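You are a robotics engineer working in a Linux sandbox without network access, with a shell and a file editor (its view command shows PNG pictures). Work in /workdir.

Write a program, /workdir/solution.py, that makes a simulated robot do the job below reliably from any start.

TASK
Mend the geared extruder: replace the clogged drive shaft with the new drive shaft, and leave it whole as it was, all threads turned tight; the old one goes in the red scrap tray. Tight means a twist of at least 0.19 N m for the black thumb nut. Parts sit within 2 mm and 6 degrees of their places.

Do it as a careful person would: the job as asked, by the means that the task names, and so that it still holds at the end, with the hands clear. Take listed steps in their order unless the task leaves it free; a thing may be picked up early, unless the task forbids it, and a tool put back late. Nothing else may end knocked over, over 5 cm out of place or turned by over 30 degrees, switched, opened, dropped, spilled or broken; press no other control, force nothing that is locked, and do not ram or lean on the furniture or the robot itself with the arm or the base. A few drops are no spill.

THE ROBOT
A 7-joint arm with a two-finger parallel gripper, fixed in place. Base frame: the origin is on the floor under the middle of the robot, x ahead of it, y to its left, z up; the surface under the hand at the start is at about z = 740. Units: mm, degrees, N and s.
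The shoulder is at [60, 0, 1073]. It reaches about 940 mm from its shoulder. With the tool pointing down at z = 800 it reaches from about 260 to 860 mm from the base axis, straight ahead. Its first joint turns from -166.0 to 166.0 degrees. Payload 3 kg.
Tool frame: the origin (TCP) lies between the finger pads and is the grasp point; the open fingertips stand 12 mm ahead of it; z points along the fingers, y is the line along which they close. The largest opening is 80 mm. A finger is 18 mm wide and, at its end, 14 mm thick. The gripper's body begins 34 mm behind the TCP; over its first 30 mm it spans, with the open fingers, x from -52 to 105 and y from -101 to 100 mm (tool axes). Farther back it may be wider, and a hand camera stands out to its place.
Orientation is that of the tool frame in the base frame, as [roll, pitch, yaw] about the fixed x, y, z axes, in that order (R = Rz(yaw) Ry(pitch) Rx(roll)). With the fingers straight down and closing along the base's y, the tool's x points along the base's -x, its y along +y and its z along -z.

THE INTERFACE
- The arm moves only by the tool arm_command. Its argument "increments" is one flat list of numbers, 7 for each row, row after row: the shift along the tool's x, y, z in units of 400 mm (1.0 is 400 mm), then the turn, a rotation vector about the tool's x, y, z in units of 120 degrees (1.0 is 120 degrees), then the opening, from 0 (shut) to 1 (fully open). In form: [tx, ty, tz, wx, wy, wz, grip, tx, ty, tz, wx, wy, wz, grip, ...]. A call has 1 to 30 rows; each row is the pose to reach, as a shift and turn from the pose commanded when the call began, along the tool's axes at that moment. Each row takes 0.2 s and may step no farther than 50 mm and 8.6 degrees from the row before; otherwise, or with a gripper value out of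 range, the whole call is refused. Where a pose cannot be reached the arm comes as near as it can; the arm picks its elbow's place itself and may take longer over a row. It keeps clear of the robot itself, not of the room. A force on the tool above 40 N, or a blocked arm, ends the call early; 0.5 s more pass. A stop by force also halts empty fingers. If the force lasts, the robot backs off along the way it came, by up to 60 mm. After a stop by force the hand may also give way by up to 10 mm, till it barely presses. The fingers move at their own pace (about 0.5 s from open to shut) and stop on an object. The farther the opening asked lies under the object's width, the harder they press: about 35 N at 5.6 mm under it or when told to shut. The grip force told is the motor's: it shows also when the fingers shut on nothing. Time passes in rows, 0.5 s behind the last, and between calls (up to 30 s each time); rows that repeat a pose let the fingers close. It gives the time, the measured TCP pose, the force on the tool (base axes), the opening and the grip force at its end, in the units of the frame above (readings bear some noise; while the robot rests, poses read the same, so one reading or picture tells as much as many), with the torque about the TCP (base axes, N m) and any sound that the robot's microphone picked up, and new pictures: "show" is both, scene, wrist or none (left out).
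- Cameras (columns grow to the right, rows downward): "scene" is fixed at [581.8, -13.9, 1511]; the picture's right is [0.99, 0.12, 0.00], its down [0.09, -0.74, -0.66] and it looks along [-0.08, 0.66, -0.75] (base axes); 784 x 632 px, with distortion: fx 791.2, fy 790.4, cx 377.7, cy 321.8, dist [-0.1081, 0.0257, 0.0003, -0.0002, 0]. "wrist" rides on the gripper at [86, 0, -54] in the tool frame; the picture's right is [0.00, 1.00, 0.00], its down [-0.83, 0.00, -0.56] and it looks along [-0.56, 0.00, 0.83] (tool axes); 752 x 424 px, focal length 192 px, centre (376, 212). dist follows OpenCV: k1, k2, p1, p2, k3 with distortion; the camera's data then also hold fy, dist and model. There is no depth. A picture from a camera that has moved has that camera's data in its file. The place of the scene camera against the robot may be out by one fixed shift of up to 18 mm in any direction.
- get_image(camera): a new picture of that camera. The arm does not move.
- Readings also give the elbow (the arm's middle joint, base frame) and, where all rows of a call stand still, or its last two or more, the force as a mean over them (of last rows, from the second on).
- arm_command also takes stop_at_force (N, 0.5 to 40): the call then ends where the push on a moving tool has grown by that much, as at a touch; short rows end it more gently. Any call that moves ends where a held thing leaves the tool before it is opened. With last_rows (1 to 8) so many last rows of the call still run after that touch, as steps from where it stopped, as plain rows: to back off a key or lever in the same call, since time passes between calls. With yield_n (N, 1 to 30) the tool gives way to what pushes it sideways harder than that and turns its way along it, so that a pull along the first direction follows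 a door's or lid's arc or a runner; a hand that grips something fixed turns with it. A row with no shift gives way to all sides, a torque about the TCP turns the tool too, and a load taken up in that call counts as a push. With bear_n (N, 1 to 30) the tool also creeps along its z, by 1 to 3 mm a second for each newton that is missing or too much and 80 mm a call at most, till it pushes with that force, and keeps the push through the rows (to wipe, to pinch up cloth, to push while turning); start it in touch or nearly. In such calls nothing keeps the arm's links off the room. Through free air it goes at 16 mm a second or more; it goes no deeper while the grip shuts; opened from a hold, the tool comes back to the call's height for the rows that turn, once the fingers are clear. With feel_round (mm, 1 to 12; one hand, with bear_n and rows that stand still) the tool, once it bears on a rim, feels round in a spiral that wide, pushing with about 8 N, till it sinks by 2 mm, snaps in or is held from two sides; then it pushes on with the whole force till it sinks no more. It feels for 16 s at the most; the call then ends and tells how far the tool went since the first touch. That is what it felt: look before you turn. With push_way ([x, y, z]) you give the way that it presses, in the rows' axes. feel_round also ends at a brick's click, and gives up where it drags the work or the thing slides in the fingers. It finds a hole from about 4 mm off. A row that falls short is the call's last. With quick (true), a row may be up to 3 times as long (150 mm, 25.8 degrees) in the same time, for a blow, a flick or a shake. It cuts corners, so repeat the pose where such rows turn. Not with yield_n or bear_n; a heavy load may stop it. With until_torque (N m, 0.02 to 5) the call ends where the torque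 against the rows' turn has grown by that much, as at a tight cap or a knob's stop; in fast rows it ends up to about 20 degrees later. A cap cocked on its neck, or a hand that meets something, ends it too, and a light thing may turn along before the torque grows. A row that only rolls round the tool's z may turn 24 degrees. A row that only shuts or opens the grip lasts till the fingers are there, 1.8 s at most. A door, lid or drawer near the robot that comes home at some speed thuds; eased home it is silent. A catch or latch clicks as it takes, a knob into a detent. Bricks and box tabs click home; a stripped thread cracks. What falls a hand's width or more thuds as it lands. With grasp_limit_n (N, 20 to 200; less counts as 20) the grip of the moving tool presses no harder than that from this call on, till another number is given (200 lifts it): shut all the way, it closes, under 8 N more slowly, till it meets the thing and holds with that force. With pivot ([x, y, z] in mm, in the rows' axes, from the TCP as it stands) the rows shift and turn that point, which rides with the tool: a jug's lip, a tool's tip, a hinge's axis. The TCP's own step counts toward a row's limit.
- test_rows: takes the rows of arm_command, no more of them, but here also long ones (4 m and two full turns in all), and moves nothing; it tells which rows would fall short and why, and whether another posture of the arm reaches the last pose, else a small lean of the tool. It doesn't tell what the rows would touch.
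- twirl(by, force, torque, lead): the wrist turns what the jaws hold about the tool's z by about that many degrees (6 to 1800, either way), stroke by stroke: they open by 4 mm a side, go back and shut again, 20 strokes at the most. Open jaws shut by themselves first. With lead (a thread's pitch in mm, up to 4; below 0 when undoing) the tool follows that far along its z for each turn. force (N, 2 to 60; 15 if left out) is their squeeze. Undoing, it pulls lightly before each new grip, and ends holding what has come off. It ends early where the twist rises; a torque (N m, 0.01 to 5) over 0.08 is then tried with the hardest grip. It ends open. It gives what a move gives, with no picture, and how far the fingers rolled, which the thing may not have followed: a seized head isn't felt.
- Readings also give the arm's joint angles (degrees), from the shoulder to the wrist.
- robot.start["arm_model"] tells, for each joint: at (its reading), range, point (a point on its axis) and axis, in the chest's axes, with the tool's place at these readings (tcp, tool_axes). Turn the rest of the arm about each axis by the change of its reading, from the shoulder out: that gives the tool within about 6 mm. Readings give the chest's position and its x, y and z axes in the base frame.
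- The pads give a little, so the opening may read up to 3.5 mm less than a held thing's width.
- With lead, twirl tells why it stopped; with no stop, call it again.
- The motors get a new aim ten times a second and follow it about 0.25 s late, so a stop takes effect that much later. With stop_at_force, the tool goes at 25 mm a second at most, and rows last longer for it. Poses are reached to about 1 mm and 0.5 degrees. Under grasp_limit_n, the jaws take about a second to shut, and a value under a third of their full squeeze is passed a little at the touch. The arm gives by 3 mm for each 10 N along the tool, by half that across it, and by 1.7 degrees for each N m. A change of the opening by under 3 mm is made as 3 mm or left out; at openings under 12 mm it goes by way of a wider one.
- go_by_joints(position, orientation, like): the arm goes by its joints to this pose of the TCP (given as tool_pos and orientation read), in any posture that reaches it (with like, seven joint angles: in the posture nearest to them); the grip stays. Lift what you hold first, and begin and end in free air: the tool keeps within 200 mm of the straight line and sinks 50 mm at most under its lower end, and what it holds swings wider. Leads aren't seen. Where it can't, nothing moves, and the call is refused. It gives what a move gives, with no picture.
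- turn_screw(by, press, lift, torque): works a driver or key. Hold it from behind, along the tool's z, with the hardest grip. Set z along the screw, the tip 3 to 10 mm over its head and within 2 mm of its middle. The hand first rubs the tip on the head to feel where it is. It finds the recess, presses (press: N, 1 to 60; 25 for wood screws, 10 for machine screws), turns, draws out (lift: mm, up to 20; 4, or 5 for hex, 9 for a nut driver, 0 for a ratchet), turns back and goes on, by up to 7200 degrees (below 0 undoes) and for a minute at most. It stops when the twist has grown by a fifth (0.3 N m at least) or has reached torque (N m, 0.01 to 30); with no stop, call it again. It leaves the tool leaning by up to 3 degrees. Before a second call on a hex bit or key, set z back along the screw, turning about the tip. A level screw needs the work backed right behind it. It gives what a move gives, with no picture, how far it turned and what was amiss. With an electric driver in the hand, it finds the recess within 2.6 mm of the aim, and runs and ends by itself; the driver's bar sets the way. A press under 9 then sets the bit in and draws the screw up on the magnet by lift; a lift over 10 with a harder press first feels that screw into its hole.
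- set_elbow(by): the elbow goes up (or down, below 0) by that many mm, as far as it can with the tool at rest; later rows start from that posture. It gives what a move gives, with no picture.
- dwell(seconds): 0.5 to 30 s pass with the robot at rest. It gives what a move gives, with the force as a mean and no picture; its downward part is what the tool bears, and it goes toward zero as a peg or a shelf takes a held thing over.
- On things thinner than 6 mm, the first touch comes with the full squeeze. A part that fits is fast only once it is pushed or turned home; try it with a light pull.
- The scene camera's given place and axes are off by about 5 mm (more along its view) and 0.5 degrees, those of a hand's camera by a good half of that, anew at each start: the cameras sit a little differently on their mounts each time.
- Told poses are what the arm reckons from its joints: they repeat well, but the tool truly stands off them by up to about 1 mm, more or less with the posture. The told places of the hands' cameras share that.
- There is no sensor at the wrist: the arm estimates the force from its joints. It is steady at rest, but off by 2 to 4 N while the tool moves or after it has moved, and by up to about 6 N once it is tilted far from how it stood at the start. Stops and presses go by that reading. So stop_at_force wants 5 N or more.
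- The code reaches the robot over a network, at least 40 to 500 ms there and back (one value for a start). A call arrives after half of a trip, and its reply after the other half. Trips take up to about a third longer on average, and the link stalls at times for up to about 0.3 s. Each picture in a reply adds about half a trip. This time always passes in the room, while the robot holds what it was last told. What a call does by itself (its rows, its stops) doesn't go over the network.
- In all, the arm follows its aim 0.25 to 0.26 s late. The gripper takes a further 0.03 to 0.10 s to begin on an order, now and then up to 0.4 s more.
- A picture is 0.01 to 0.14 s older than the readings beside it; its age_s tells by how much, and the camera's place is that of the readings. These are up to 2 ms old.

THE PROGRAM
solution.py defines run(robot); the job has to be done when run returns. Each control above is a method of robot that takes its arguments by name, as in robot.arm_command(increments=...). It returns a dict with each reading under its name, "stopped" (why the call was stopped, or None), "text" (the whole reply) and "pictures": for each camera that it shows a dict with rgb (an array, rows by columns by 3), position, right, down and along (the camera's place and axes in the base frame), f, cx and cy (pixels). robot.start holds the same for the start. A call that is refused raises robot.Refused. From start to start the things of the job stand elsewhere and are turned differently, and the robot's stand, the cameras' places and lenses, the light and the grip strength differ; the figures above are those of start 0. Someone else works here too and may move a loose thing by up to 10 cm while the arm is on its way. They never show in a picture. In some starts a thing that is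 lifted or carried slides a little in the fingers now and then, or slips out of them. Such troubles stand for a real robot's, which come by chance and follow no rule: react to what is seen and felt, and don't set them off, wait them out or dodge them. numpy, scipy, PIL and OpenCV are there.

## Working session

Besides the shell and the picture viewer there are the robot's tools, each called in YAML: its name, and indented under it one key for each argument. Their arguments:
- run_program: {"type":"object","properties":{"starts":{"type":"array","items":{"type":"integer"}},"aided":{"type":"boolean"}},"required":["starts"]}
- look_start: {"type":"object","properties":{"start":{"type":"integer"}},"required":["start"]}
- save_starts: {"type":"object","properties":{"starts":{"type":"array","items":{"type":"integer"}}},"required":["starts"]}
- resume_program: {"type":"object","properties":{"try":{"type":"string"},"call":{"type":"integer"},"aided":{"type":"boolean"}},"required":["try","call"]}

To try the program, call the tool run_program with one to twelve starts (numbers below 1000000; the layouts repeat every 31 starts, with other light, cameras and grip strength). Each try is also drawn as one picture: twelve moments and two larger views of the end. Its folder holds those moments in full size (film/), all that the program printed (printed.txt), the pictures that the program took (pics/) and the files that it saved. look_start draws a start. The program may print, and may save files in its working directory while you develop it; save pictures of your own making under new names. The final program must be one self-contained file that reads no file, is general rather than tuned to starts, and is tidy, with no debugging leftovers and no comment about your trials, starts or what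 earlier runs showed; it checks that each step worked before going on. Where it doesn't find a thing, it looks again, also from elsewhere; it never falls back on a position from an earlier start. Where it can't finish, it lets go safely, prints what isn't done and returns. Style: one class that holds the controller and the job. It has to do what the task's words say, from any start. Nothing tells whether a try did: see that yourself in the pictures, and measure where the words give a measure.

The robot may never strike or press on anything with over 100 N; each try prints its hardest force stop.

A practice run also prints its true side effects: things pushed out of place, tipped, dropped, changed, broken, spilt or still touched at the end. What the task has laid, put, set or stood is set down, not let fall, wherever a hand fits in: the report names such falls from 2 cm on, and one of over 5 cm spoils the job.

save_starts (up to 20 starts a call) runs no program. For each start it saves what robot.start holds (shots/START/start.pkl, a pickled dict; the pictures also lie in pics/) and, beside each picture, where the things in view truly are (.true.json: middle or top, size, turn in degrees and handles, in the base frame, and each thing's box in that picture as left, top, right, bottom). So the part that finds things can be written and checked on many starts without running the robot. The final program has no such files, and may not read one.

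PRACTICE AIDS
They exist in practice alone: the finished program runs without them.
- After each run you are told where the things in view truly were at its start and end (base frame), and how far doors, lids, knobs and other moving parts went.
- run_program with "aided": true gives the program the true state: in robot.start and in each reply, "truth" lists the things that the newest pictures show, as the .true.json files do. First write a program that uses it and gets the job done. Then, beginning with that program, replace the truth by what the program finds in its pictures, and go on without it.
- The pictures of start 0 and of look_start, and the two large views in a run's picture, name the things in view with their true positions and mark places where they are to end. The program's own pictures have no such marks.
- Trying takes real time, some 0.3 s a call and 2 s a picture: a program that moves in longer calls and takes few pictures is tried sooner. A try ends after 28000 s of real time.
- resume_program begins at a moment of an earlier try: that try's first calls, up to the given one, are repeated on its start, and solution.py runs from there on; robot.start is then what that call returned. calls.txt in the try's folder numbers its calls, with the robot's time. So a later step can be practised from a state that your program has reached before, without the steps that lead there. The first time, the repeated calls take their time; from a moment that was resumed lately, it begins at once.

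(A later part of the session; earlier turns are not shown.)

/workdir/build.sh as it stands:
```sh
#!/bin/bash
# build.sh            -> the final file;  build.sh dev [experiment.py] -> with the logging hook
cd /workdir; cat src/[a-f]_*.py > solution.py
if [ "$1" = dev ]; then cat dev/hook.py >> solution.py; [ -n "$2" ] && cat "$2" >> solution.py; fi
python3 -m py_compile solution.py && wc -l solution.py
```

```bash
cd /workdir; md5sum solution.py; ls runs | tail -8; ls runs/056_start1009; grep -n -i "limit" runs/056_start1009/calls.txt | head; tail -25 runs/056_start1009/calls.txt | cut -c1-200
```

```text
86d042cc2545ddb5c74a1826c1247730  solution.py
055_start72
055_start92
056_start1000
056_start1003
056_start1006
056_start1009
056_start1012
056_start1015
calls.txt
film
film.png
pics
printed.txt
solution.py
257 1145.8 s arm_command
258 1146.8 s arm_command
259 1146.8 s get_image
260 1149.3 s arm_command
261 1150.5 s arm_command
262 1150.6 s get_image
263 1152.0 s arm_command
264 1155.4 s arm_command
265 1156.8 s arm_command
266 1158.6 s arm_command
267 1161.2 s arm_command
268 1161.3 s get_image
269 1162.7 s arm_command
270 1164.5 s arm_command
271 1165.5 s arm_command
272 1166.7 s arm_command
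273 1169.0 s arm_command
274 1170.0 s arm_command
275 1171.3 s arm_command
276 1172.5 s arm_command
277 1174.9 s arm_command
278 1176.3 s arm_command
279 1177.3 s arm_command
280 1177.4 s get_image
281 1179.2 s arm_command
```

View /workdir/runs/056_start1012/film.png

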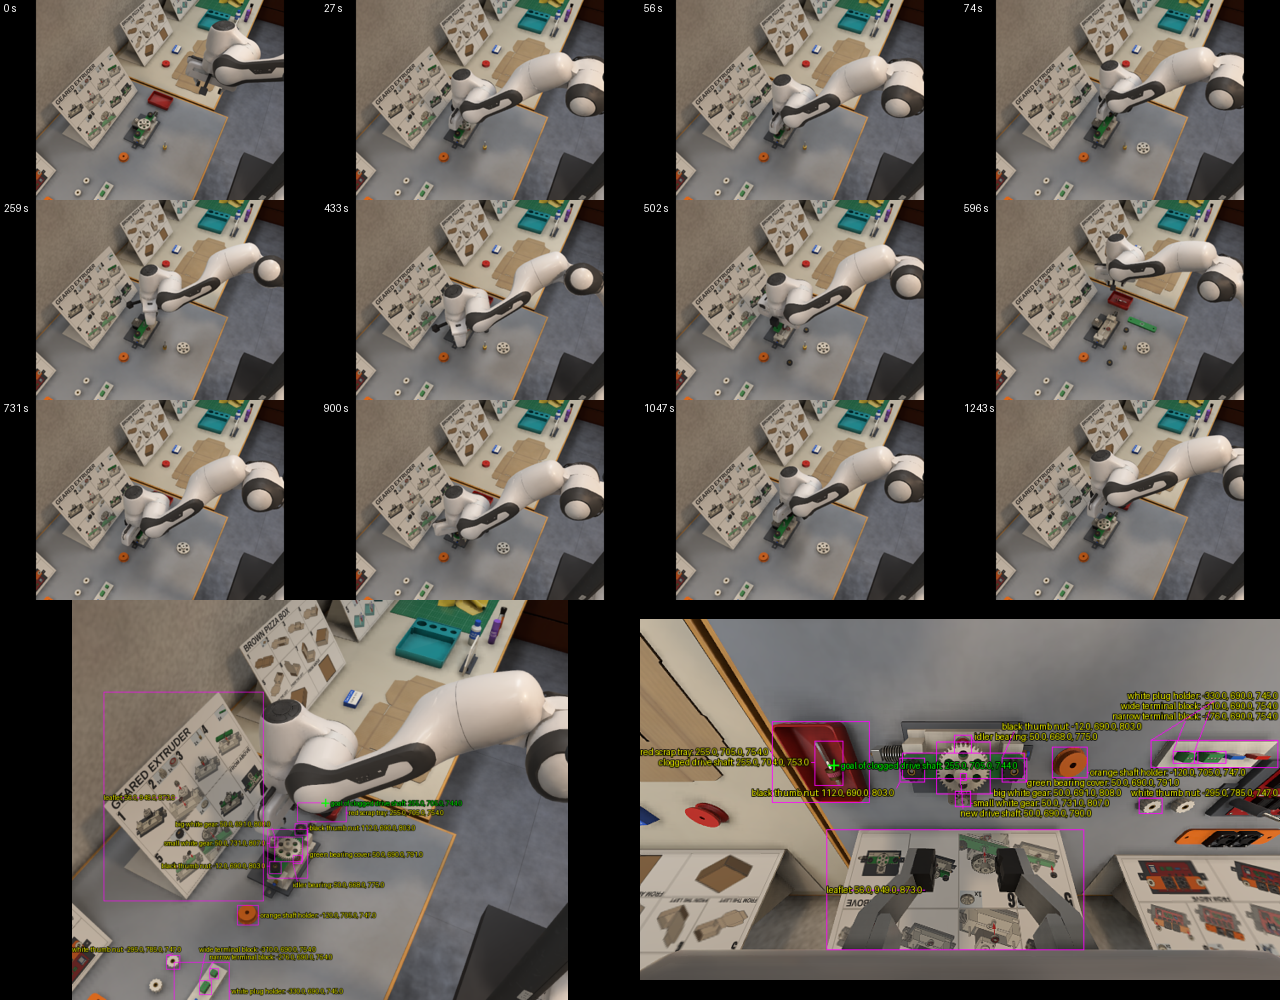

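run_program:
  starts: [1018,1021,1024,1027,1030,1033]

```text
start 1018: the program ran to its end; ended at 797 s after 177 calls; force stops 3, the hardest at 45 N; side effects: none; picture: runs/057_start1018/film.png
truly, at the start (base frame, mm): idler bearing middle [0.0, 718.0, 775.0], turned 0.0 degrees; new drive shaft middle [121.0, 674.0, 775.0], turned -22.0 degrees; green bearing cover middle [0.0, 740.0, 791.0], turned 0.0 degrees; small white gear middle [0.0, 781.0, 807.0], turned 90.0 degrees; big white gear middle [0.0, 740.0, 808.0], turned 0.0 degrees; black thumb nut middle [-62.0, 740.0, 803.0], turned 0.0 degrees; black thumb nut middle [62.0, 740.0, 803.0], turned 0.0 degrees; clogged drive shaft middle [0.0, 740.0, 790.0], turned 0.0 degrees; red scrap tray top [205.0, 755.0, 744.0], turned 0.0 degrees
truly, at the end (base frame, mm): idler bearing middle [0.0, 717.0, 775.0], turned -1.0 degrees; new drive shaft middle [121.0, 674.0, 775.0], turned -22.0 degrees; green bearing cover middle [0.0, 605.0, 745.0], turned 0.0 degrees; small white gear middle [0.0, 781.0, 807.0], turned 90.0 degrees; big white gear middle [0.0, 531.0, 752.0], turned -1.0 degrees; black thumb nut middle [-124.0, 653.0, 747.0], turned -82.0 degrees; black thumb nut middle [161.0, 620.0, 747.0], turned 180.0 degrees; clogged drive shaft middle [14.0, 750.0, 774.0], turned 145.0 degrees; red scrap tray top [205.0, 755.0, 744.0], turned 0.0 degrees; orange shaft holder middle [-170.0, 755.0, 747.0], turned 0.0 degrees; leaflet middle [7.0, 1011.0, 873.0], turned 5.0 degrees; red scrap tray middle [205.0, 755.0, 754.0], turned 0.0 degrees; narrow terminal block middle [-326.0, 740.0, 754.0], turned 0.0 degrees; white thumb nut middle [-345.0, 835.0, 747.0],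 turned 0.0 degrees; white plug holder middle [-380.0, 740.0, 745.0], turned 0.0 degrees
truly, parts that move: brown pizza box inner wall turns from 90 (shut) to 0 (open) degrees: 0 at the start, 0 to 0 on the way, 0 at the end; brown pizza box wall top turns from 90 (shut) to 0 (open) degrees: -0 at the start, -0 to -0 on the way, -0 at the end; brown pizza box left front ear turns from 90 (shut) to 0 (open) degrees: -0 at the start, -0 to -0 on the way, -0 at the end; brown pizza box front wall turns from 90 (shut) to 0 (open) degrees: -0 at the start, -0 to -0 on the way, -0 at the end; brown pizza box right front ear turns from 90 (shut) to 0 (open) degrees: -0 at the start, -0 to -0 on the way, -0 at the end
Mishap: the left thumb nut slipped out of the fingers.
Mishap: the clogged drive shaft slipped out of the fingers.
Mishap: the fingers met something over the clogged drive shaft.
Mishap: no pose of the hand is both in reach and clear.
Mishap: no pose of the hand is both in reach and clear.
Mishap: the fingers met something over the clogged drive shaft.
Mishap: no pose of the hand is both in reach and clear.
Mishap: no pose of the hand is both in reach and clear.
Mishap: stopped in row 3: the force on the tool passed its limit at 45 N (the readings are from after the stop); the commanded pose is now the measured one.
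Giving up: too many mishaps with the clogged drive shaft. Not done: scrap the clogged drive shaft; fit the new drive shaft; fit the bearing cover; fit the left thumb nut; tighten the left thumb nut; fit the right thumb nut; tighten the right thumb nut; fit the big gear.

start 1021: the program ran to its end; ended at 1074 s after 266 calls; force stops 0; side effects: none; picture: runs/057_start1021/film.png
truly, at the start (base frame, mm): idler bearing middle [578.0, 366.0, 775.0], turned -45.0 degrees; new drive shaft middle [593.0, 524.0, 775.0], turned 145.0 degrees; green bearing cover middle [594.0, 382.0, 791.0], turned -45.0 degrees; small white gear middle [623.0, 411.0, 807.0], turned 45.0 degrees; big white gear middle [594.0, 382.0, 808.0], turned -45.0 degrees; black thumb nut middle [550.0, 426.0, 803.0], turned -45.0 degrees; black thumb nut middle [638.0, 338.0, 803.0], turned -45.0 degrees; clogged drive shaft middle [594.0, 382.0, 790.0], turned -45.0 degrees; red scrap tray top [750.0, 247.0, 744.0], turned -45.0 degrees; orange shaft holder middle [484.0, 513.0, 747.0], turned -45.0 degrees; narrow terminal block middle [363.0, 612.0, 754.0], turned -45.0 degrees; wide terminal block middle [339.0, 636.0, 754.0], turned -45.0 degrees; white plug holder middle [325.0, 651.0, 745.0], turned -45.0 degrees; blue fuse middle [313.0, 663.0, 753.0], turned -45.0 degrees; white thumb nut middle [417.0, 693.0, 747.0], turned -45.0 degrees; red fuse middle [287.0, 689.0, 753.0], turned -45.0 degrees
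truly, at the end (base frame, mm): idler bearing middle [578.0, 366.0, 775.0], turned -45.0 degrees; new drive shaft middle [594.0, 382.0, 790.0], turned 135.0 degrees; green bearing cover middle [594.0, 383.0, 791.0], turned -45.0 degrees; small white gear middle [623.0, 411.0, 807.0], turned 45.0 degrees; big white gear middle [594.0, 382.0, 808.0], turned -45.0 degrees; black thumb nut middle [550.0, 426.0, 803.0], turned 100.0 degrees; black thumb nut middle [638.0, 338.0, 803.0], turned 126.0 degrees; clogged drive shaft middle [742.0, 241.0, 753.0], turned -44.0 degrees; red scrap tray top [750.0, 247.0, 744.0], turned -45.0 degrees; orange shaft holder middle [484.0, 513.0, 747.0], turned -45.0 degrees; leaflet middle [784.0, 534.0, 873.0], turned -40.0 degrees; red scrap tray middle [750.0, 247.0, 754.0], turned -45.0 degrees; narrow terminal block middle [363.0, 612.0, 754.0], turned -45.0 degrees; wide terminal block middle [339.0, 636.0, 754.0], turned -45.0 degrees; white thumb nut middle [417.0, 693.0, 747.0], turned -45.0 degrees; white plug holder middle [325.0, 651.0, 745.0], turned -45.0 degrees
truly, parts that move: brown pizza box inner wall turns from 90 (shut) to 0 (open) degrees: 0 at the start, 0 to 0 on the way, 0 at the end; brown pizza box wall top turns from 90 (shut) to 0 (open) degrees: -0 at the start, -0 to -0 on the way, -0 at the end; brown pizza box left front ear turns from 90 (shut) to 0 (open) degrees: -0 at the start, -0 to -0 on the way, -0 at the end; brown pizza box front wall turns from 90 (shut) to 0 (open) degrees: -0 at the start, -0 to -0 on the way, -0 at the end; brown pizza box right front ear turns from 90 (shut) to 0 (open) degrees: -0 at the start, -0 to -0 on the way, -0 at the end
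The extruder is mended.

start 1024: the program ran to its end; ended at 1095 s after 249 calls; force stops 0; side effects: none; picture: runs/057_start1024/film.png
truly, at the start (base frame, mm): idler bearing middle [472.0, -614.0, 775.0], turned -135.0 degrees; new drive shaft middle [353.0, -661.0, 775.0], turned -140.0 degrees; green bearing cover middle [488.0, -629.0, 791.0], turned -135.0 degrees; small white gear middle [517.0, -658.0, 807.0], turned -45.0 degrees; big white gear middle [488.0, -629.0, 808.0], turned -135.0 degrees; black thumb nut middle [532.0, -585.0, 803.0], turned -135.0 degrees; black thumb nut middle [444.0, -673.0, 803.0], turned -135.0 degrees; clogged drive shaft middle [488.0, -629.0, 790.0], turned -135.0 degrees; red scrap tray top [354.0, -785.0, 744.0], turned -135.0 degrees
truly, at the end (base frame, mm): idler bearing middle [472.0, -614.0, 775.0], turned -135.0 degrees; new drive shaft middle [488.0, -629.0, 790.0], turned -135.0 degrees; green bearing cover middle [488.0, -629.0, 791.0], turned -135.0 degrees; small white gear middle [517.0, -658.0, 807.0], turned -45.0 degrees; big white gear middle [488.0, -630.0, 808.0], turned -135.0 degrees; black thumb nut middle [532.0, -585.0, 803.0], turned 35.0 degrees; black thumb nut middle [444.0, -673.0, 803.0], turned 6.0 degrees; clogged drive shaft middle [347.0, -779.0, 753.0], turned -135.0 degrees; red scrap tray top [354.0, -785.0, 744.0], turned -135.0 degrees; orange shaft holder middle [619.0, -520.0, 747.0], turned -135.0 degrees; leaflet middle [703.0, -744.0, 873.0], turned -142.0 degrees; red scrap tray middle [354.0, -785.0, 754.0], turned -135.0 degrees; narrow terminal block middle [718.0, -399.0, 754.0], turned -135.0 degrees; wide terminal block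 middle [742.0, -375.0, 754.0], turned -135.0 degrees; white thumb nut middle [799.0, -453.0, 747.0], turned -135.0 degrees; white plug holder middle [757.0, -361.0, 745.0], turned -135.0 degrees
truly, parts that move: brown pizza box inner wall turns from 90 (shut) to 0 (open) degrees: 0 at the start, 0 to 0 on the way, 0 at the end; brown pizza box wall top turns from 90 (shut) to 0 (open) degrees: -0 at the start, -0 to -0 on the way, -0 at the end; brown pizza box left front ear turns from 90 (shut) to 0 (open) degrees: -0 at the start, -0 to -0 on the way, -0 at the end; brown pizza box front wall turns from 90 (shut) to 0 (open) degrees: -0 at the start, -0 to -0 on the way, -0 at the end; brown pizza box right front ear turns from 90 (shut) to 0 (open) degrees: -0 at the start, -0 to -0 on the way, -0 at the end; brown pizza box left side turns from 90 (shut) to 0 (open) degrees: 0 at the start, 0 to 0 on the way, 0 at the end
The extruder is mended.

start 1027: the program ran to its end; ended at 1146 s after 268 calls; force stops 1, the hardest at 40 N; side effects: none; picture: runs/057_start1027/film.png
truly, at the start (base frame, mm): idler bearing middle [578.0, 508.0, 775.0], turned -45.0 degrees; new drive shaft middle [445.0, 523.0, 775.0], turned 12.0 degrees; green bearing cover middle [594.0, 523.0, 791.0], turned -45.0 degrees; small white gear middle [623.0, 552.0, 807.0], turned 45.0 degrees; big white gear middle [594.0, 523.0, 808.0], turned -45.0 degrees; black thumb nut middle [550.0, 567.0, 803.0], turned -45.0 degrees; black thumb nut middle [638.0, 479.0, 803.0], turned -45.0 degrees; clogged drive shaft middle [594.0, 523.0, 790.0], turned -45.0 degrees; red scrap tray top [717.0, 428.0, 744.0], turned 153.0 degrees
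truly, at the end (base frame, mm): idler bearing middle [578.0, 508.0, 775.0], turned -45.0 degrees; new drive shaft middle [594.0, 524.0, 790.0], turned 14.0 degrees; green bearing cover middle [594.0, 524.0, 791.0], turned -45.0 degrees; small white gear middle [623.0, 552.0, 807.0], turned 45.0 degrees; big white gear middle [594.0, 524.0, 808.0], turned -46.0 degrees; black thumb nut middle [550.0, 567.0, 803.0], turned 126.0 degrees; black thumb nut middle [638.0, 479.0, 803.0], turned 97.0 degrees; clogged drive shaft middle [716.0, 423.0, 753.0], turned -27.0 degrees; red scrap tray top [717.0, 428.0, 744.0], turned 153.0 degrees; red scrap tray middle [717.0, 428.0, 754.0], turned 153.0 degrees; orange shaft holder middle [484.0, 654.0, 747.0], turned -45.0 degrees; leaflet middle [725.0, 739.0, 873.0], turned -54.0 degrees; narrow terminal block middle [363.0, 754.0, 754.0], turned -45.0 degrees; wide terminal block middle [339.0, 778.0, 754.0], turned -45.0 degrees; white thumb nut middle [417.0, 834.0, 747.0], turned -45.0 degrees; white plug holder middle [325.0, 792.0, 745.0], turned -45.0 degrees
truly, parts that move: brown pizza box inner wall turns from 90 (shut) to 0 (open) degrees: 0 at the start, 0 to 0 on the way, 0 at the end; brown pizza box wall top turns from 90 (shut) to 0 (open) degrees: -0 at the start, -0 to -0 on the way, -0 at the end; brown pizza box left front ear turns from 90 (shut) to 0 (open) degrees: -0 at the start, -0 to -0 on the way, -0 at the end; brown pizza box front wall turns from 90 (shut) to 0 (open) degrees: -0 at the start, -0 to -0 on the way, -0 at the end; brown pizza box right front ear turns from 90 (shut) to 0 (open) degrees: -0 at the start, -0 to -0 on the way, -0 at the end
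Mishap: the fingers didn't close on the bearing cover.
The extruder is mended.

start 1030: the program ran to its end; ended at 1108 s after 270 calls; force stops 0; side effects: none; picture: runs/057_start1030/film.png
truly, at the start (base frame, mm): idler bearing middle [150.0, 718.0, 775.0], turned 0.0 degrees; new drive shaft middle [182.0, 592.0, 775.0], turned 177.0 degrees; green bearing cover middle [150.0, 740.0, 791.0], turned 0.0 degrees; small white gear middle [150.0, 781.0, 807.0], turned 90.0 degrees; big white gear middle [150.0, 740.0, 808.0], turned 0.0 degrees; black thumb nut middle [88.0, 740.0, 803.0], turned 0.0 degrees; black thumb nut middle [212.0, 740.0, 803.0], turned 0.0 degrees; clogged drive shaft middle [150.0, 740.0, 790.0], turned 0.0 degrees; red scrap tray top [355.0, 755.0, 744.0], turned 0.0 degrees
truly, at the end (base frame, mm): idler bearing middle [150.0, 718.0, 775.0], turned 0.0 degrees; new drive shaft middle [150.0, 740.0, 790.0], turned 180.0 degrees; green bearing cover middle [150.0, 741.0, 791.0], turned 0.0 degrees; small white gear middle [150.0, 781.0, 807.0], turned 90.0 degrees; big white gear middle [150.0, 740.0, 808.0], turned 0.0 degrees; black thumb nut middle [88.0, 740.0, 803.0], turned 141.0 degrees; black thumb nut middle [212.0, 740.0, 803.0], turned 138.0 degrees; clogged drive shaft middle [351.0, 747.0, 753.0], turned -1.0 degrees; red scrap tray top [355.0, 755.0, 744.0], turned 0.0 degrees; orange shaft holder middle [-20.0, 755.0, 747.0], turned 0.0 degrees; leaflet middle [191.0, 974.0, 873.0], turned -6.0 degrees; red scrap tray middle [355.0, 755.0, 754.0], turned 0.0 degrees; narrow terminal block middle [-176.0, 740.0, 754.0], turned 0.0 degrees; wide terminal block middle [-210.0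, 740.0, 754.0], turned 0.0 degrees; white thumb nut middle [-195.0, 835.0, 747.0], turned 0.0 degrees; white plug holder middle [-230.0, 740.0, 745.0], turned 0.0 degrees
truly, parts that move: brown pizza box inner wall turns from 90 (shut) to 0 (open) degrees: 0 at the start, 0 to 0 on the way, 0 at the end; brown pizza box wall top turns from 90 (shut) to 0 (open) degrees: -0 at the start, -0 to -0 on the way, -0 at the end; brown pizza box left front ear turns from 90 (shut) to 0 (open) degrees: -0 at the start, -0 to -0 on the way, -0 at the end; brown pizza box right front ear turns from 90 (shut) to 0 (open) degrees: -0 at the start, -0 to -0 on the way, -0 at the end; brown pizza box front wall turns from 90 (shut) to 0 (open) degrees: -0 at the start, -0 to -0 on the way, -0 at the end
The extruder is mended.

start 1033: the program ran to its end; ended at 1181 s after 268 calls; force stops 0; side effects: none; picture: runs/057_start1033/film.png
truly, at the start (base frame, mm): idler bearing middle [508.0, 578.0, 775.0], turned -45.0 degrees; new drive shaft middle [361.0, 603.0, 775.0], turned -103.0 degrees; green bearing cover middle [523.0, 594.0, 791.0], turned -45.0 degrees; small white gear middle [552.0, 623.0, 807.0], turned 45.0 degrees; big white gear middle [523.0, 594.0, 808.0], turned -45.0 degrees; black thumb nut middle [479.0, 638.0, 803.0], turned -45.0 degrees; black thumb nut middle [567.0, 550.0, 803.0], turned -45.0 degrees; clogged drive shaft middle [523.0, 594.0, 790.0], turned -45.0 degrees; red scrap tray top [679.0, 460.0, 744.0], turned -45.0 degrees; brown pizza box right front ear middle [698.0, 156.0, 741.0], turned to -0.0 degrees (shut 90.0, open 0.0); brown pizza box right side middle [778.0, 76.0, 741.0], turned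 to 0.0 degrees (shut 90.0, open 0.0)
truly, at the end (base frame, mm): idler bearing middle [508.0, 578.0, 775.0], turned -45.0 degrees; new drive shaft middle [523.0, 594.0, 790.0], turned -106.0 degrees; green bearing cover middle [523.0, 594.0, 791.0], turned -45.0 degrees; small white gear middle [552.0, 623.0, 807.0], turned 45.0 degrees; big white gear middle [523.0, 594.0, 808.0], turned -45.0 degrees; black thumb nut middle [479.0, 638.0, 803.0], turned 93.0 degrees; black thumb nut middle [567.0, 550.0, 803.0], turned 94.0 degrees; clogged drive shaft middle [670.0, 448.0, 753.0], turned -44.0 degrees; red scrap tray top [679.0, 460.0, 744.0], turned -45.0 degrees; orange shaft holder middle [414.0, 725.0, 747.0], turned -45.0 degrees; leaflet middle [717.0, 760.0, 873.0], turned -39.0 degrees; red scrap tray middle [679.0, 460.0, 754.0], turned -45.0 degrees; narrow terminal block middle [293.0, 824.0, 754.0], turned -45.0 degrees; wide terminal block middle [269.0, 849.0, 754.0], turned -45.0 degrees; white thumb nut middle [346.0, 905.0, 747.0], turned -45.0 degrees; white plug holder middle [255.0, 863.0, 745.0], turned -45.0 degrees
truly, parts that move: brown pizza box right front ear turns from 90 (shut) to 0 (open) degrees: -0 at the start, -0 to -0 on the way, -0 at the end; brown pizza box right side turns from 90 (shut) to 0 (open) degrees: 0 at the start, 0 to 0 on the way, 0 at the end; brown pizza box inner wall turns from 90 (shut) to 0 (open) degrees: 0 at the start, 0 to 0 on the way, 0 at the end; brown pizza box wall top turns from 90 (shut) to 0 (open) degrees: -0 at the start, -0 to -0 on the way, -0 at the end; brown pizza box left front ear turns from 90 (shut) to 0 (open) degrees: -0 at the start, -0 to -0 on the way, -0 at the end;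 brown pizza box front wall turns from 90 (shut) to 0 (open) degrees: -0 at the start, -0 to -0 on the way, -0 at the end
The extruder is mended.
```

```bash
cd /workdir; cp solution.py dev/final_056.py; ls runs/057_start1018/pics | tr '\n' ' '; ls runs/057_start1018/film; sed -n 85,180p runs/057_start1018/calls.txt | awk '{printf "%s:%s:%s ", $1,$2,substr($4,1,5)}'; cat dev/hook.py
```

```text
000_scene.json 000_scene.png 000_wrist.json 000_wrist.png 026_wrist.json 026_wrist.png 029_wrist.json 029_wrist.png 033_wrist.json 033_wrist.png 035_wrist.json 035_wrist.png 043_wrist.json 043_wrist.png 052_wrist.json 052_wrist.png 062_wrist.json 062_wrist.png 076_wrist.json 076_wrist.png 084_wrist.json 084_wrist.png 098_wrist.json 098_wrist.png 100_wrist.json 100_wrist.png 102_wrist.json 102_wrist.png 105_wrist.json 105_wrist.png 113_wrist.json 113_wrist.png 121_wrist.json 121_wrist.png 130_wrist.json 130_wrist.png 132_wrist.json 132_wrist.png 134_wrist.json 134_wrist.png 138_wrist.json 138_wrist.png 145_wrist.json 145_wrist.png 147_wrist.json 147_wrist.png 149_wrist.json 149_wrist.png 152_wrist.json 152_wrist.png 154_wrist.json 154_wrist.png 156_wrist.json 156_wrist.png 159_wrist.json 159_wrist.png 161_wrist.json 161_wrist.png 163_wrist.json 163_wrist.png 167_wrist.json 167_wrist.png 174_wrist.json 174_wrist.png 176_wrist.json 176_wrist.png 178_wrist.json 178_wrist.png 181_wrist.json 181_wrist.png 183_wrist.json 183_wrist.png 185_wrist.json 185_wrist.png 187_wrist.json 187_wrist.png 190_wrist.json 190_wrist.png 192_wrist.json 192_wrist.png 195_wrist.json 195_wrist.png 00_0s.png
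01_18s.png
02_29s.png
03_49s.png
04_84s.png
05_163s.png
06_266s.png
07_426s.png
08_510s.png
09_628s.png
10_710s.png
11_797s.png
85:484.1:arm_c 86:485.4:arm_c 87:487.6:arm_c 88:489.6:arm_c 89:490.9:arm_c 90:491.0:get_i 91:492.2:arm_c 92:493.2:arm_c 93:495.3:arm_c 94:496.6:arm_c 95:497.6:arm_c 96:498.9:arm_c 97:502.2:arm_c 98:502.3:get_i 99:503.5:arm_c 100:506.8:arm_c 101:508.2:arm_c 102:508.2:test_ 103:509.6:arm_c 104:512.4:arm_c 105:513.3:arm_c 106:513.4:get_i 107:518.0:arm_c 108:518.1:get_i 109:521.0:arm_c 110:521.0:get_i 111:545.7:arm_c 112:546.8:arm_c 113:546.9:get_i 114:548.1:arm_c 115:551.3:arm_c 116:552.4:arm_c 117:553.4:arm_c 118:554.6:arm_c 119:556.3:arm_c 120:556.4:get_i 121:561.0:arm_c 122:561.1:get_i 123:564.0:arm_c 124:564.0:get_i 125:592.4:arm_c 126:592.5:get_i 127:597.2:arm_c 128:597.2:get_i 129:600.1:arm_c 130:600.1:get_i 131:628.4:arm_c 132:628.4:get_i 133:633.1:arm_c 134:633.2:get_i 135:636.0:arm_c 136:636.1:get_i 137:661.3:arm_c 138:662.5:arm_c 139:662.5:get_i 140:663.7:arm_c 141:667.1:arm_c 142:668.3:arm_c 143:669.2:arm_c 144:670.5:arm_c 145:675.4:arm_c 146:675.5:get_i 147:680.1:arm_c 148:680.2:get_i 149:683.0:arm_c 150:683.1:get_i 151:710.4:arm_c 152:710.4:get_i 153:715.1:arm_c 154:715.1:get_i 155:718.0:arm_c 156:718.0:get_i 157:746.6:arm_c 158:746.7:get_i 159:751.3:arm_c 160:751.4:get_i 161:754.2:arm_c 162:754.3:get_i 163:780.2:arm_c 164:781.4:arm_c 165:781.4:get_i 166:782.6:arm_c 167:786.0:arm_c 168:786.9:arm_c 169:788.1:arm_c 170:790.1:test_ 171:791.2:arm_c 172:792.5:arm_c 173:794.2:arm_c 174:795.2:arm_c 175:796.6:arm_c 

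# ---- development only
import pickle, time, traceback, sys, re
class Rec:
    def __init__(s, robot):
        s.r = robot; s.start = robot.start; s.Refused = robot.Refused; s.n = 0; s.truth = {}; s.t = 0
        s.log = open('log.txt', 'w'); s.f = open('rec.pkl', 'wb'); pickle.dump(('start', {}, robot.start), s.f); s.see(robot.start)
    def see(s, o):
        s.t = o.get('time_s', s.t)
        if o.get('truth'): s.truth = o['truth']
    def say(s, *a): print(f'{s.n} t{s.t:.0f}', *a, file=s.log, flush=True)
    def __getattr__(s, name):
        def call(**kw):
            s.n += 1
            try: o = getattr(s.r, name)(**kw)
            except s.Refused as e:
                pickle.dump((name, kw, str(e)), s.f); s.say(name, 'REFUSED', str(e)[:200]); raise
            pickle.dump((name, kw, o), s.f); s.f.flush(); s.see(o)
            if name == 'test_rows': s.say(name, o['text'][:300])
            elif name != 'get_image':
                m = s.m; p = np.array(o['tool_pos']); p = apply(inv(m.frame), p) if m.frame is not None else p
                s.say('  ', sys._getframe(3).f_code.co_name + '>' + sys._getframe(2).f_code.co_name, name[:5], p.round(1), 'q7', o['joint angles'][6], 'F', o['contact_force'], 'op', o['opening'],
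                      re.sub('stopped in (row \\d+): the force on the tool changed.*', r'TOUCH', o['stopped'] or '')[:60], [l[-70:] for l in o['text'].split('\n') if l.startswith(('out of', 'fingers rolled', 'sound', 'heard', 'felt'))] or '')
            return o
        return call
def _wrap():
    C = ExtruderMender
    def rel(s, T): 
        L = inv(s.frame) @ T; return f'{L[:3,3].round(1)} yaw {bearing(L[:2,0]):.1f} lean {lean(L):.1f}'
    def true(s, th):
        key = {'big': 'big white', 'lef': 'thumb nut', 'rig': 'thumb nut', 'bea': 'cover', 'clo': 'clogged', 'new': 'new drive', 'scr': 'tray'}[th.name[:3]]
        h = {'big': 12.5, 'lef': 7.5, 'rig': 7.5, 'bea': 5, 'clo': 34.5, 'new': 34.5, 'scr': 27}[th.name[:3]]
        c = [t for t in s.robot.truth if key in t['name']]
        if not c or th.pose is None: return ''
        me = apply(th.pose, [0, 0, h]); t = min(c, key=lambda t: norm(me - t.get('centre', t.get('top'))))
        return f"err {((me - t.get('centre', t.get('top'))) @ s.frame[:3,:3]).round(1)} true yaw {wrap(t['yaw'] - bearing(s.frame[:2,0])):.0f} tilt {t.get('tilt')}"
    fit, adopt, grip, carry, meas = C.fit, C.best_fit, C.check_grip, C.attempt, C.take_stock
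    def fit2(s, *a, **k):
        r = fit(s, *a, **k); s.sc.append(round(float(r[0]), 2)); return r
    def adopt2(s, th, *a):
        s.sc = []; r = adopt(s, th, *a)
        s.robot.say(sys._getframe(1).f_code.co_name.upper(), th.name, s.sc, *((rel(s, r[1]), true(s, SimpleNamespace(name=th.name, pose=r[1]))) if r[1] is not None else ())); return r
    def grip2(s):
        s.sc = []; g = s.grip; grip(s); d = inv(s.grip) @ g
        s.robot.say('GRIP', s.held.name, s.sc, 'moved', d[:3, 3].round(1), rotvec(d).round(1), true(s, s.held))
    def carry2(s, d, p):
        s.robot.say('STEP', d.__name__, p.name); pickle.dump((s.robot.n, p.name, s.frame, s.grip, s.width, s.held and s.held.name, [(t.pose, t.lost, t.home) for t in s.things]), open('state.pkl', 'ab')); return carry(s, d, p)
    def meas2(s):
        meas(s); s.robot.say('FRAME', s.frame[:3, 3].round(2), round(bearing(s.frame[:2, 0]), 2), s.mount.round(2), 'CARD', rel(s, s.card.pose) if s.card.pose is not None else None)
    C.fit, C.best_fit, C.check_grip, C.attempt, C.take_stock, C.sc = fit2, adopt2, grip2, carry2, meas2, []
_wrap()
def run(robot):
    np.set_printoptions(suppress=True)
    r = Rec(robot)
    import builtins
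    globals()['print'] = lambda *a, **k: (builtins.print(*a, **k), k or r.say('SAY', *a))
    if 'arm_model' not in r.start: r.start = {**r.start, 'arm_model': {'point': [[60.3, 0, 0]]}}
    r.m = ExtruderMender(r)
    try: EXPERIMENT(r.m, r) if 'EXPERIMENT' in globals() else r.m.run()
    except Exception: print(traceback.format_exc()[-900:])
    print('t', r.t, 'calls', r.n, 'cpu', round(time.process_time()))
```

View /workdir/runs/057_start1018/film.png

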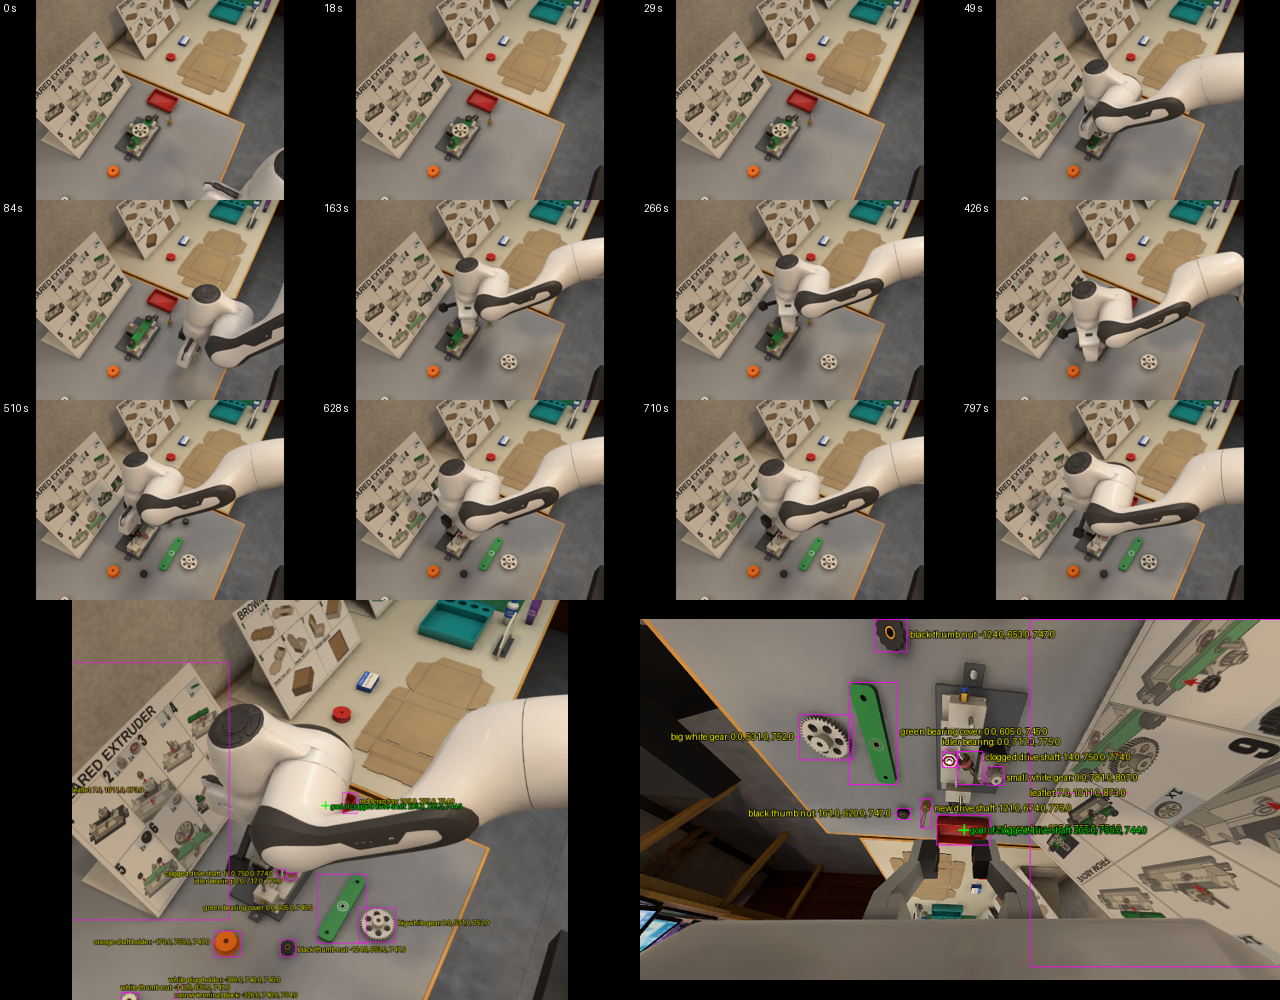

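```bash
cd /workdir; python3 - <<'E'
import cv2,numpy as np
d='runs/057_start1018/pics/'
ims=[]
for n in (121,130,132,134,138,145,167,195):
    im=cv2.imread(d+f'{n:03d}_wrist.png')
    c=im[80:330,230:530]
    c=cv2.resize(c,None,fx=1.5,fy=1.5,interpolation=cv2.INTER_CUBIC)
    cv2.putText(c,str(n),(5,20),0,0.7,(0,255,255),2); ims.append(c)
cv2.imwrite('pics/f1018.png',np.vstack([np.hstack(ims[:4]),np.hstack(ims[4:])]))
E
./build.sh dev
```

```text
1411 solution.py
```

View /workdir/pics/f1018.png

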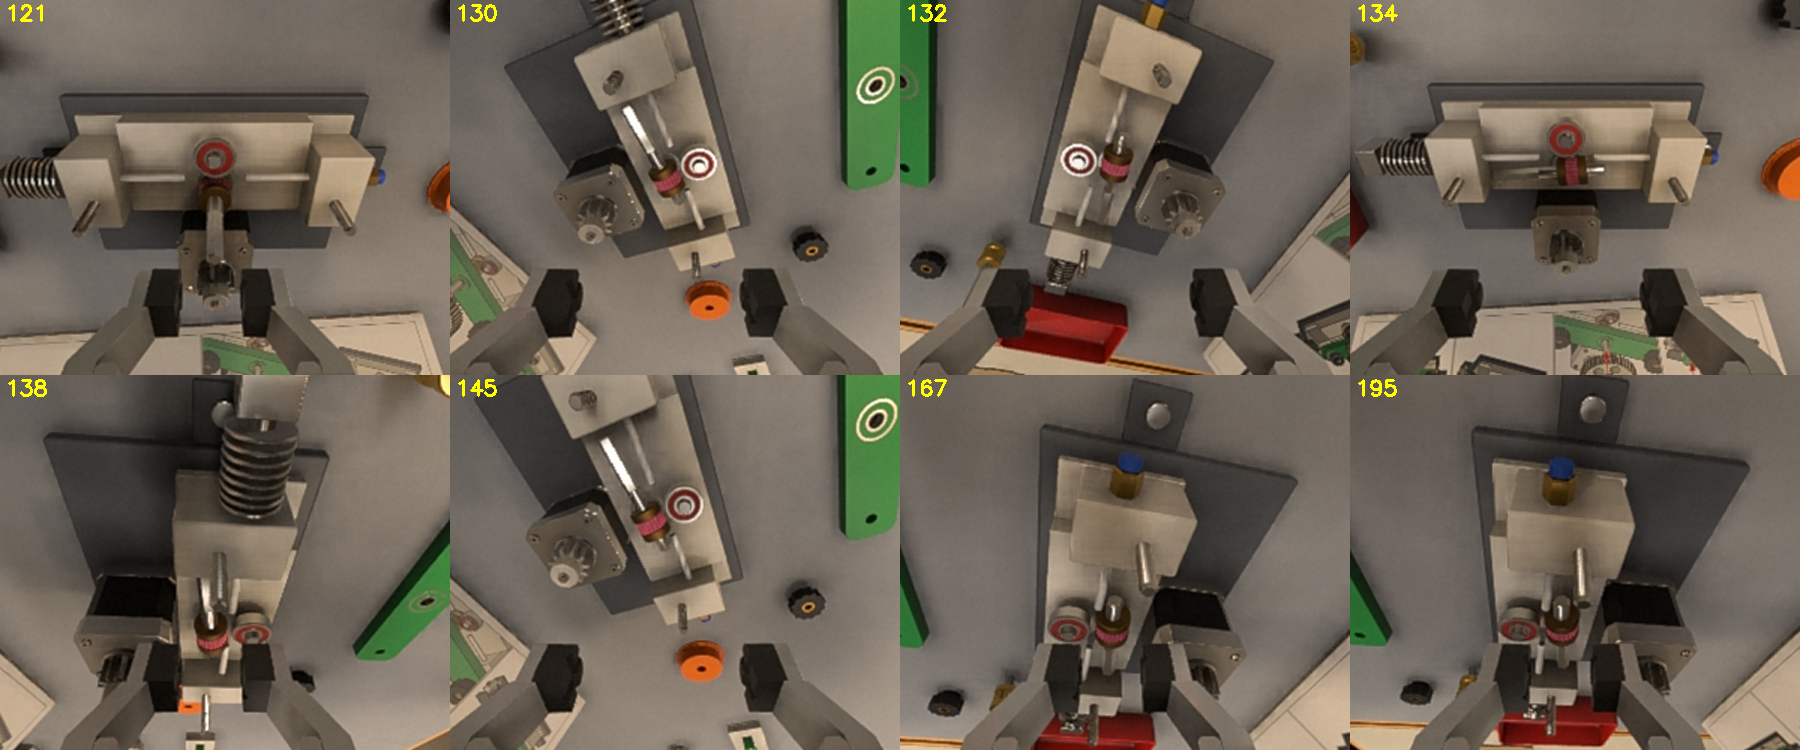

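run_program:
  starts: [1018,1012]
  aided: true

```text
start 1018: the program ran to its end; ended at 1089 s after 280 calls; force stops 0; side effects: none; picture: runs/058_start1018/film.png
truly, at the start (base frame, mm): idler bearing middle [0.0, 718.0, 775.0], turned 0.0 degrees; new drive shaft middle [121.0, 674.0, 775.0], turned -22.0 degrees; green bearing cover middle [0.0, 740.0, 791.0], turned 0.0 degrees; small white gear middle [0.0, 781.0, 807.0], turned 90.0 degrees; big white gear middle [0.0, 740.0, 808.0], turned 0.0 degrees; black thumb nut middle [-62.0, 740.0, 803.0], turned 0.0 degrees; black thumb nut middle [62.0, 740.0, 803.0], turned 0.0 degrees; clogged drive shaft middle [0.0, 740.0, 790.0], turned 0.0 degrees; red scrap tray top [205.0, 755.0, 744.0], turned 0.0 degrees
truly, at the end (base frame, mm): idler bearing middle [0.0, 718.0, 775.0], turned 0.0 degrees; new drive shaft middle [0.0, 740.0, 790.0], turned -2.0 degrees; green bearing cover middle [0.0, 740.0, 791.0], turned 0.0 degrees; small white gear middle [0.0, 781.0, 807.0], turned 90.0 degrees; big white gear middle [1.0, 740.0, 808.0], turned -1.0 degrees; black thumb nut middle [-62.0, 740.0, 803.0], turned -159.0 degrees; black thumb nut middle [62.0, 740.0, 803.0], turned 112.0 degrees; clogged drive shaft middle [209.0, 747.0, 753.0], turned 0.0 degrees; red scrap tray top [205.0, 755.0, 744.0], turned 0.0 degrees; orange shaft holder middle [-170.0, 755.0, 747.0], turned 0.0 degrees; red scrap tray middle [205.0, 755.0, 754.0], turned 0.0 degrees; leaflet middle [7.0, 1011.0, 873.0], turned 5.0 degrees; narrow terminal block middle [-326.0, 740.0, 754.0], turned 0.0 degrees; wide terminal block middle [-360.0, 740.0, 754.0], turned 0.0 degrees; white thumb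 nut middle [-345.0, 835.0, 747.0], turned 0.0 degrees; white plug holder middle [-380.0, 740.0, 745.0], turned 0.0 degrees
truly, parts that move: brown pizza box inner wall turns from 90 (shut) to 0 (open) degrees: 0 at the start, 0 to 0 on the way, 0 at the end; brown pizza box wall top turns from 90 (shut) to 0 (open) degrees: -0 at the start, -0 to -0 on the way, -0 at the end; brown pizza box right front ear turns from 90 (shut) to 0 (open) degrees: -0 at the start, -0 to -0 on the way, -0 at the end; brown pizza box left front ear turns from 90 (shut) to 0 (open) degrees: -0 at the start, -0 to -0 on the way, -0 at the end; brown pizza box front wall turns from 90 (shut) to 0 (open) degrees: -0 at the start, -0 to -0 on the way, -0 at the end
The extruder is mended.
t 1088.9 calls 280 cpu 49

start 1012: the program ran to its end; ended at 1129 s after 273 calls; force stops 0; side effects: none; picture: runs/058_start1012/film.png
truly, at the start (base frame, mm): idler bearing middle [50.0, 668.0, 775.0], turned 0.0 degrees; new drive shaft middle [6.0, 558.0, 775.0], turned 6.0 degrees; green bearing cover middle [50.0, 690.0, 791.0], turned 0.0 degrees; small white gear middle [50.0, 731.0, 807.0], turned 90.0 degrees; big white gear middle [50.0, 690.0, 808.0], turned 0.0 degrees; black thumb nut middle [-12.0, 690.0, 803.0], turned 0.0 degrees; black thumb nut middle [112.0, 690.0, 803.0], turned 0.0 degrees; clogged drive shaft middle [50.0, 690.0, 790.0], turned 0.0 degrees; red scrap tray top [255.0, 705.0, 744.0], turned 0.0 degrees; red scrap tray middle [255.0, 705.0, 754.0], turned 0.0 degrees; brown pizza box inner wall middle [430.0, 610.0, 741.0], turned to 0.0 degrees (shut 90.0, open 0.0)
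truly, at the end (base frame, mm): idler bearing middle [50.0, 668.0, 775.0], turned 0.0 degrees; new drive shaft middle [50.0, 690.0, 790.0], turned -1.0 degrees; green bearing cover middle [50.0, 690.0, 791.0], turned 0.0 degrees; small white gear middle [50.0, 731.0, 807.0], turned 90.0 degrees; big white gear middle [50.0, 691.0, 808.0], turned 0.0 degrees; black thumb nut middle [-12.0, 690.0, 803.0], turned 79.0 degrees; black thumb nut middle [112.0, 690.0, 803.0], turned 139.0 degrees; clogged drive shaft middle [256.0, 694.0, 753.0], turned 0.0 degrees; red scrap tray top [255.0, 705.0, 744.0], turned 0.0 degrees; orange shaft holder middle [-120.0, 705.0, 747.0], turned 0.0 degrees; leaflet middle [56.0, 949.0, 873.0], turned 0.0 degrees; red scrap tray middle [255.0, 705.0, 754.0], turned 0.0 degrees; narrow terminal block middle [-276.0, 690.0, 754.0], turned 0.0 degrees; wide terminal block middle [-310.0, 690.0, 754.0], turned 0.0 degrees; white thumb nut middle [-295.0, 785.0, 747.0], turned 0.0 degrees; white plug holder middle [-330.0, 690.0, 745.0], turned 0.0 degrees
truly, parts that move: brown pizza box inner wall turns from 90 (shut) to 0 (open) degrees: 0 at the start, 0 to 0 on the way, 0 at the end; brown pizza box wall top turns from 90 (shut) to 0 (open) degrees: -0 at the start, -0 to -0 on the way, -0 at the end; brown pizza box left front ear turns from 90 (shut) to 0 (open) degrees: -0 at the start, -0 to -0 on the way, -0 at the end; brown pizza box front wall turns from 90 (shut) to 0 (open) degrees: -0 at the start, -0 to -0 on the way, -0 at the end; brown pizza box right front ear turns from 90 (shut) to 0 (open) degrees: -0 at the start, -0 to -0 on the way, -0 at the end
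Mishap: the new drive shaft isn't where it was last seen.
The extruder is mended.
t 1129.2 calls 273 cpu 62
```

```bash
cd /workdir; cat dev/drop.py; echo ------; cat dev/t0.py; echo ------; cat dev/lg; cat dev/ed.py; cat runs/057_start1018/pics/130_wrist.json
```

```text
# ---- development only: lets carried parts fall, to practise the recovery
DROP = SimpleNamespace(left=None, rng=None, chance=1.0, most=99, names=None, done=[], span=(10, 220))
def _drops():
    C = ExtruderMender; follow, pick = C.follow, C.pick
    def pick2(s, part):
        fresh = not s.held; pick(s, part)
        if DROP.rng is None: DROP.rng = np.random.default_rng(int(abs(s.robot.start['pictures']['scene']['position'][0]) * 1000) % 99991)
        if fresh:
            key = (part.name, s.on_seat(part))
            go = DROP.rng.random() < DROP.chance and len(DROP.done) < DROP.most and key not in DROP.done and (DROP.names is None or any(n in part.name for n in DROP.names))
            DROP.left = DROP.rng.uniform(*DROP.span) if go else None; DROP.key = key
    def follow2(s, goal, step, **options):
        if not s.held or DROP.left is None or options: return follow(s, goal, step, **options)
        length = norm(goal[:3, 3] - s.aim[:3, 3])
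        if length < DROP.left:
            DROP.left -= length; return follow(s, goal, step, **options)
        poses = s.path(s.aim, goal, step); k = min(int(len(poses) * DROP.left / length), 24)
        poses = (poses + poses[-1:] * 3)[:k + 4]; rows = np.reshape(s.rows(poses), (-1, 7)); rows[k + 1:, 6] = (s.width + 5) / 80
        part = s.held; DROP.left = None; DROP.done.append(DROP.key)
        s.robot.say('DROP', part.name, (inv(s.frame) @ poses[k] @ inv(s.grip))[:3, 3].round())
        s.held = None; s.order('arm_command', poses[-1], increments=rows.ravel().tolist()); s.held = part
        s.set_jaws(0)
        s.held = None; raise InterruptedError('no fall')
    C.follow, C.pick = follow2, pick2
_drops()
------
import pickle,json,glob,time,sys,re
exec(''.join(open(f).read() for f in sorted(glob.glob('/workdir/src/[a-f]_*.py'))))
np.set_printoptions(suppress=True,precision=2,linewidth=170)
class Fake:
    class Refused(Exception): pass
def records(run):
    f=open(f'/workdir/runs/{run}/rec.pkl','rb'); out=[]
    while True:
        try: out.append(pickle.load(f))
        except EOFError: return out
def setup(run):
    """a mender with the frame and mount of that try, and its wrist views by call number"""
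    rec=records(run); r=Fake(); r.start=rec[0][2]; m=ExtruderMender(r); views={}
    log=open(f'/workdir/runs/{run}/log.txt').read(); k=re.search(r'FRAME \[(.*?)\] (\S+) \[(.*?)\]',log)
    if k: m.frame=shift(*map(float,k[1].split()))@turn(z=float(k[2])); m.mount=np.array(k[3].split(),float)
    for i,(name,kw,o) in enumerate(rec):
        if isinstance(o,str) or name=='test_rows': continue
        if name=='get_image':
            if 'wrist' in o['pictures']:
                v=views[i]=m.view(o['pictures']['wrist'],m.tool); v.truth=o.get('truth'); v.opening=m.opening
        else: m.note(o)
    return m,views
def truth(m,v,key):
    return [(apply(inv(m.frame),t.get('centre',t.get('top'))).round(1),round(wrap(t['yaw']-bearing(m.frame[:2,0]))),t.get('tilt')) for t in v.truth if key in t['name']]
def draw(s,items,view,scale=4,pad=15,others=(),dots=True):
    pts=[(s.project(view,s.outline(t,T,view,others,2)[0])) for t,T in items]; A=np.vstack(pts)
    if not len(A): return np.zeros((9,9,3),'u1')
    lo=np.maximum(A.min(0).astype(int)-pad,0); hi=np.minimum(A.max(0).astype(int)+pad,view.rgb.shape[1::-1])
    im=cv2.resize((255*(view.rgb[lo[1]:hi[1],lo[0]:hi[0]].clip(0,255)/255)**.6).astype('u1'),None,fx=scale,fy=scale,interpolation=cv2.INTER_CUBIC)
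    if dots:
      for p in (A-lo+.5)*scale-.5: cv2.circle(im,tuple(np.rint(p).astype(int)),1,(255,0,255),-1)
    return im
def sheet(ims,out='/tmp/a.png',W=1400):
    rows=[];row=[];w=0
    for im in ims:
        im=im[:,:W]
        if w+im.shape[1]>W and row: rows.append(row);row=[];w=0
        row.append(im);w+=im.shape[1]
    rows.append(row); R=[]
    for row in rows:
        h=max(i.shape[0] for i in row); r=np.hstack([cv2.copyMakeBorder(i,0,h-i.shape[0],0,0,0) for i in row]); R.append(cv2.copyMakeBorder(r,0,0,0,W-r.shape[1],0))
    cv2.imwrite(out,np.vstack(R)[...,::-1])
def state(run,call):
    """a mender as it stood at the step that began at this call"""
    m,V=setup(run); f=open(f'/workdir/runs/{run}/state.pkl','rb')
    while True:
        n,name,m.frame,m.grip,m.width,held,things=pickle.load(f)
        if n>=call: break
    for t,(t.pose,t.lost,t.home) in zip(m.things,things): pass
    by={t.name:t for t in m.things}; m.held=by.get(held)
    o=[o for k,_,o in records(run)[:n+1] if k not in('get_image','test_rows') and not isinstance(o,str)][-1]; h=m.held; m.held=None; m.note(o); m.held=h; m.aim=m.tool
    return m,V,by[name]
------
#!/bin/bash
grep -v "move>follow\|move>follow2\|follow2>follow [^T]*$\|set_jaws" /workdir/runs/$1/log.txt | sed 's/ arm_c//; s/  */ /g; s/lower>follow/low/; s/drive shaft/shaft/; s/thumb nut/nut/; s/the twist at the wrist rose to the torque asked for/TORQUE/; s/fingers rolled/rolled/' | cut -c1-${2:-160}
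def sub(f,a,b,n=1):
    s=open(f).read(); assert a in s,(f,a); open(f,'w').write(s.replace(a,b) if n==0 else s.replace(a,b,n))
def between(f,a,b,new):
    s=open(f).read(); i=s.index(a); j=s.index(b,i) if b else len(s); open(f,'w').write(s[:i]+new+s[j:])
A,B,C,D,E,F=['/workdir/src/'+x+'.py' for x in('a_geometry','b_parts','c_see','d_move','e_find','f_job')]
H='/workdir/dev/hook.py'
{"position": [82.9, 709.8, 924.8], "right": [-0.3417, -0.9398, -0.0009], "down": [-0.7776, 0.2822, 0.5618], "along": [-0.5278, 0.1927, -0.8273], "f": 191.5, "cx": 376.0, "cy": 212.0, "age_s": 0.025}
```

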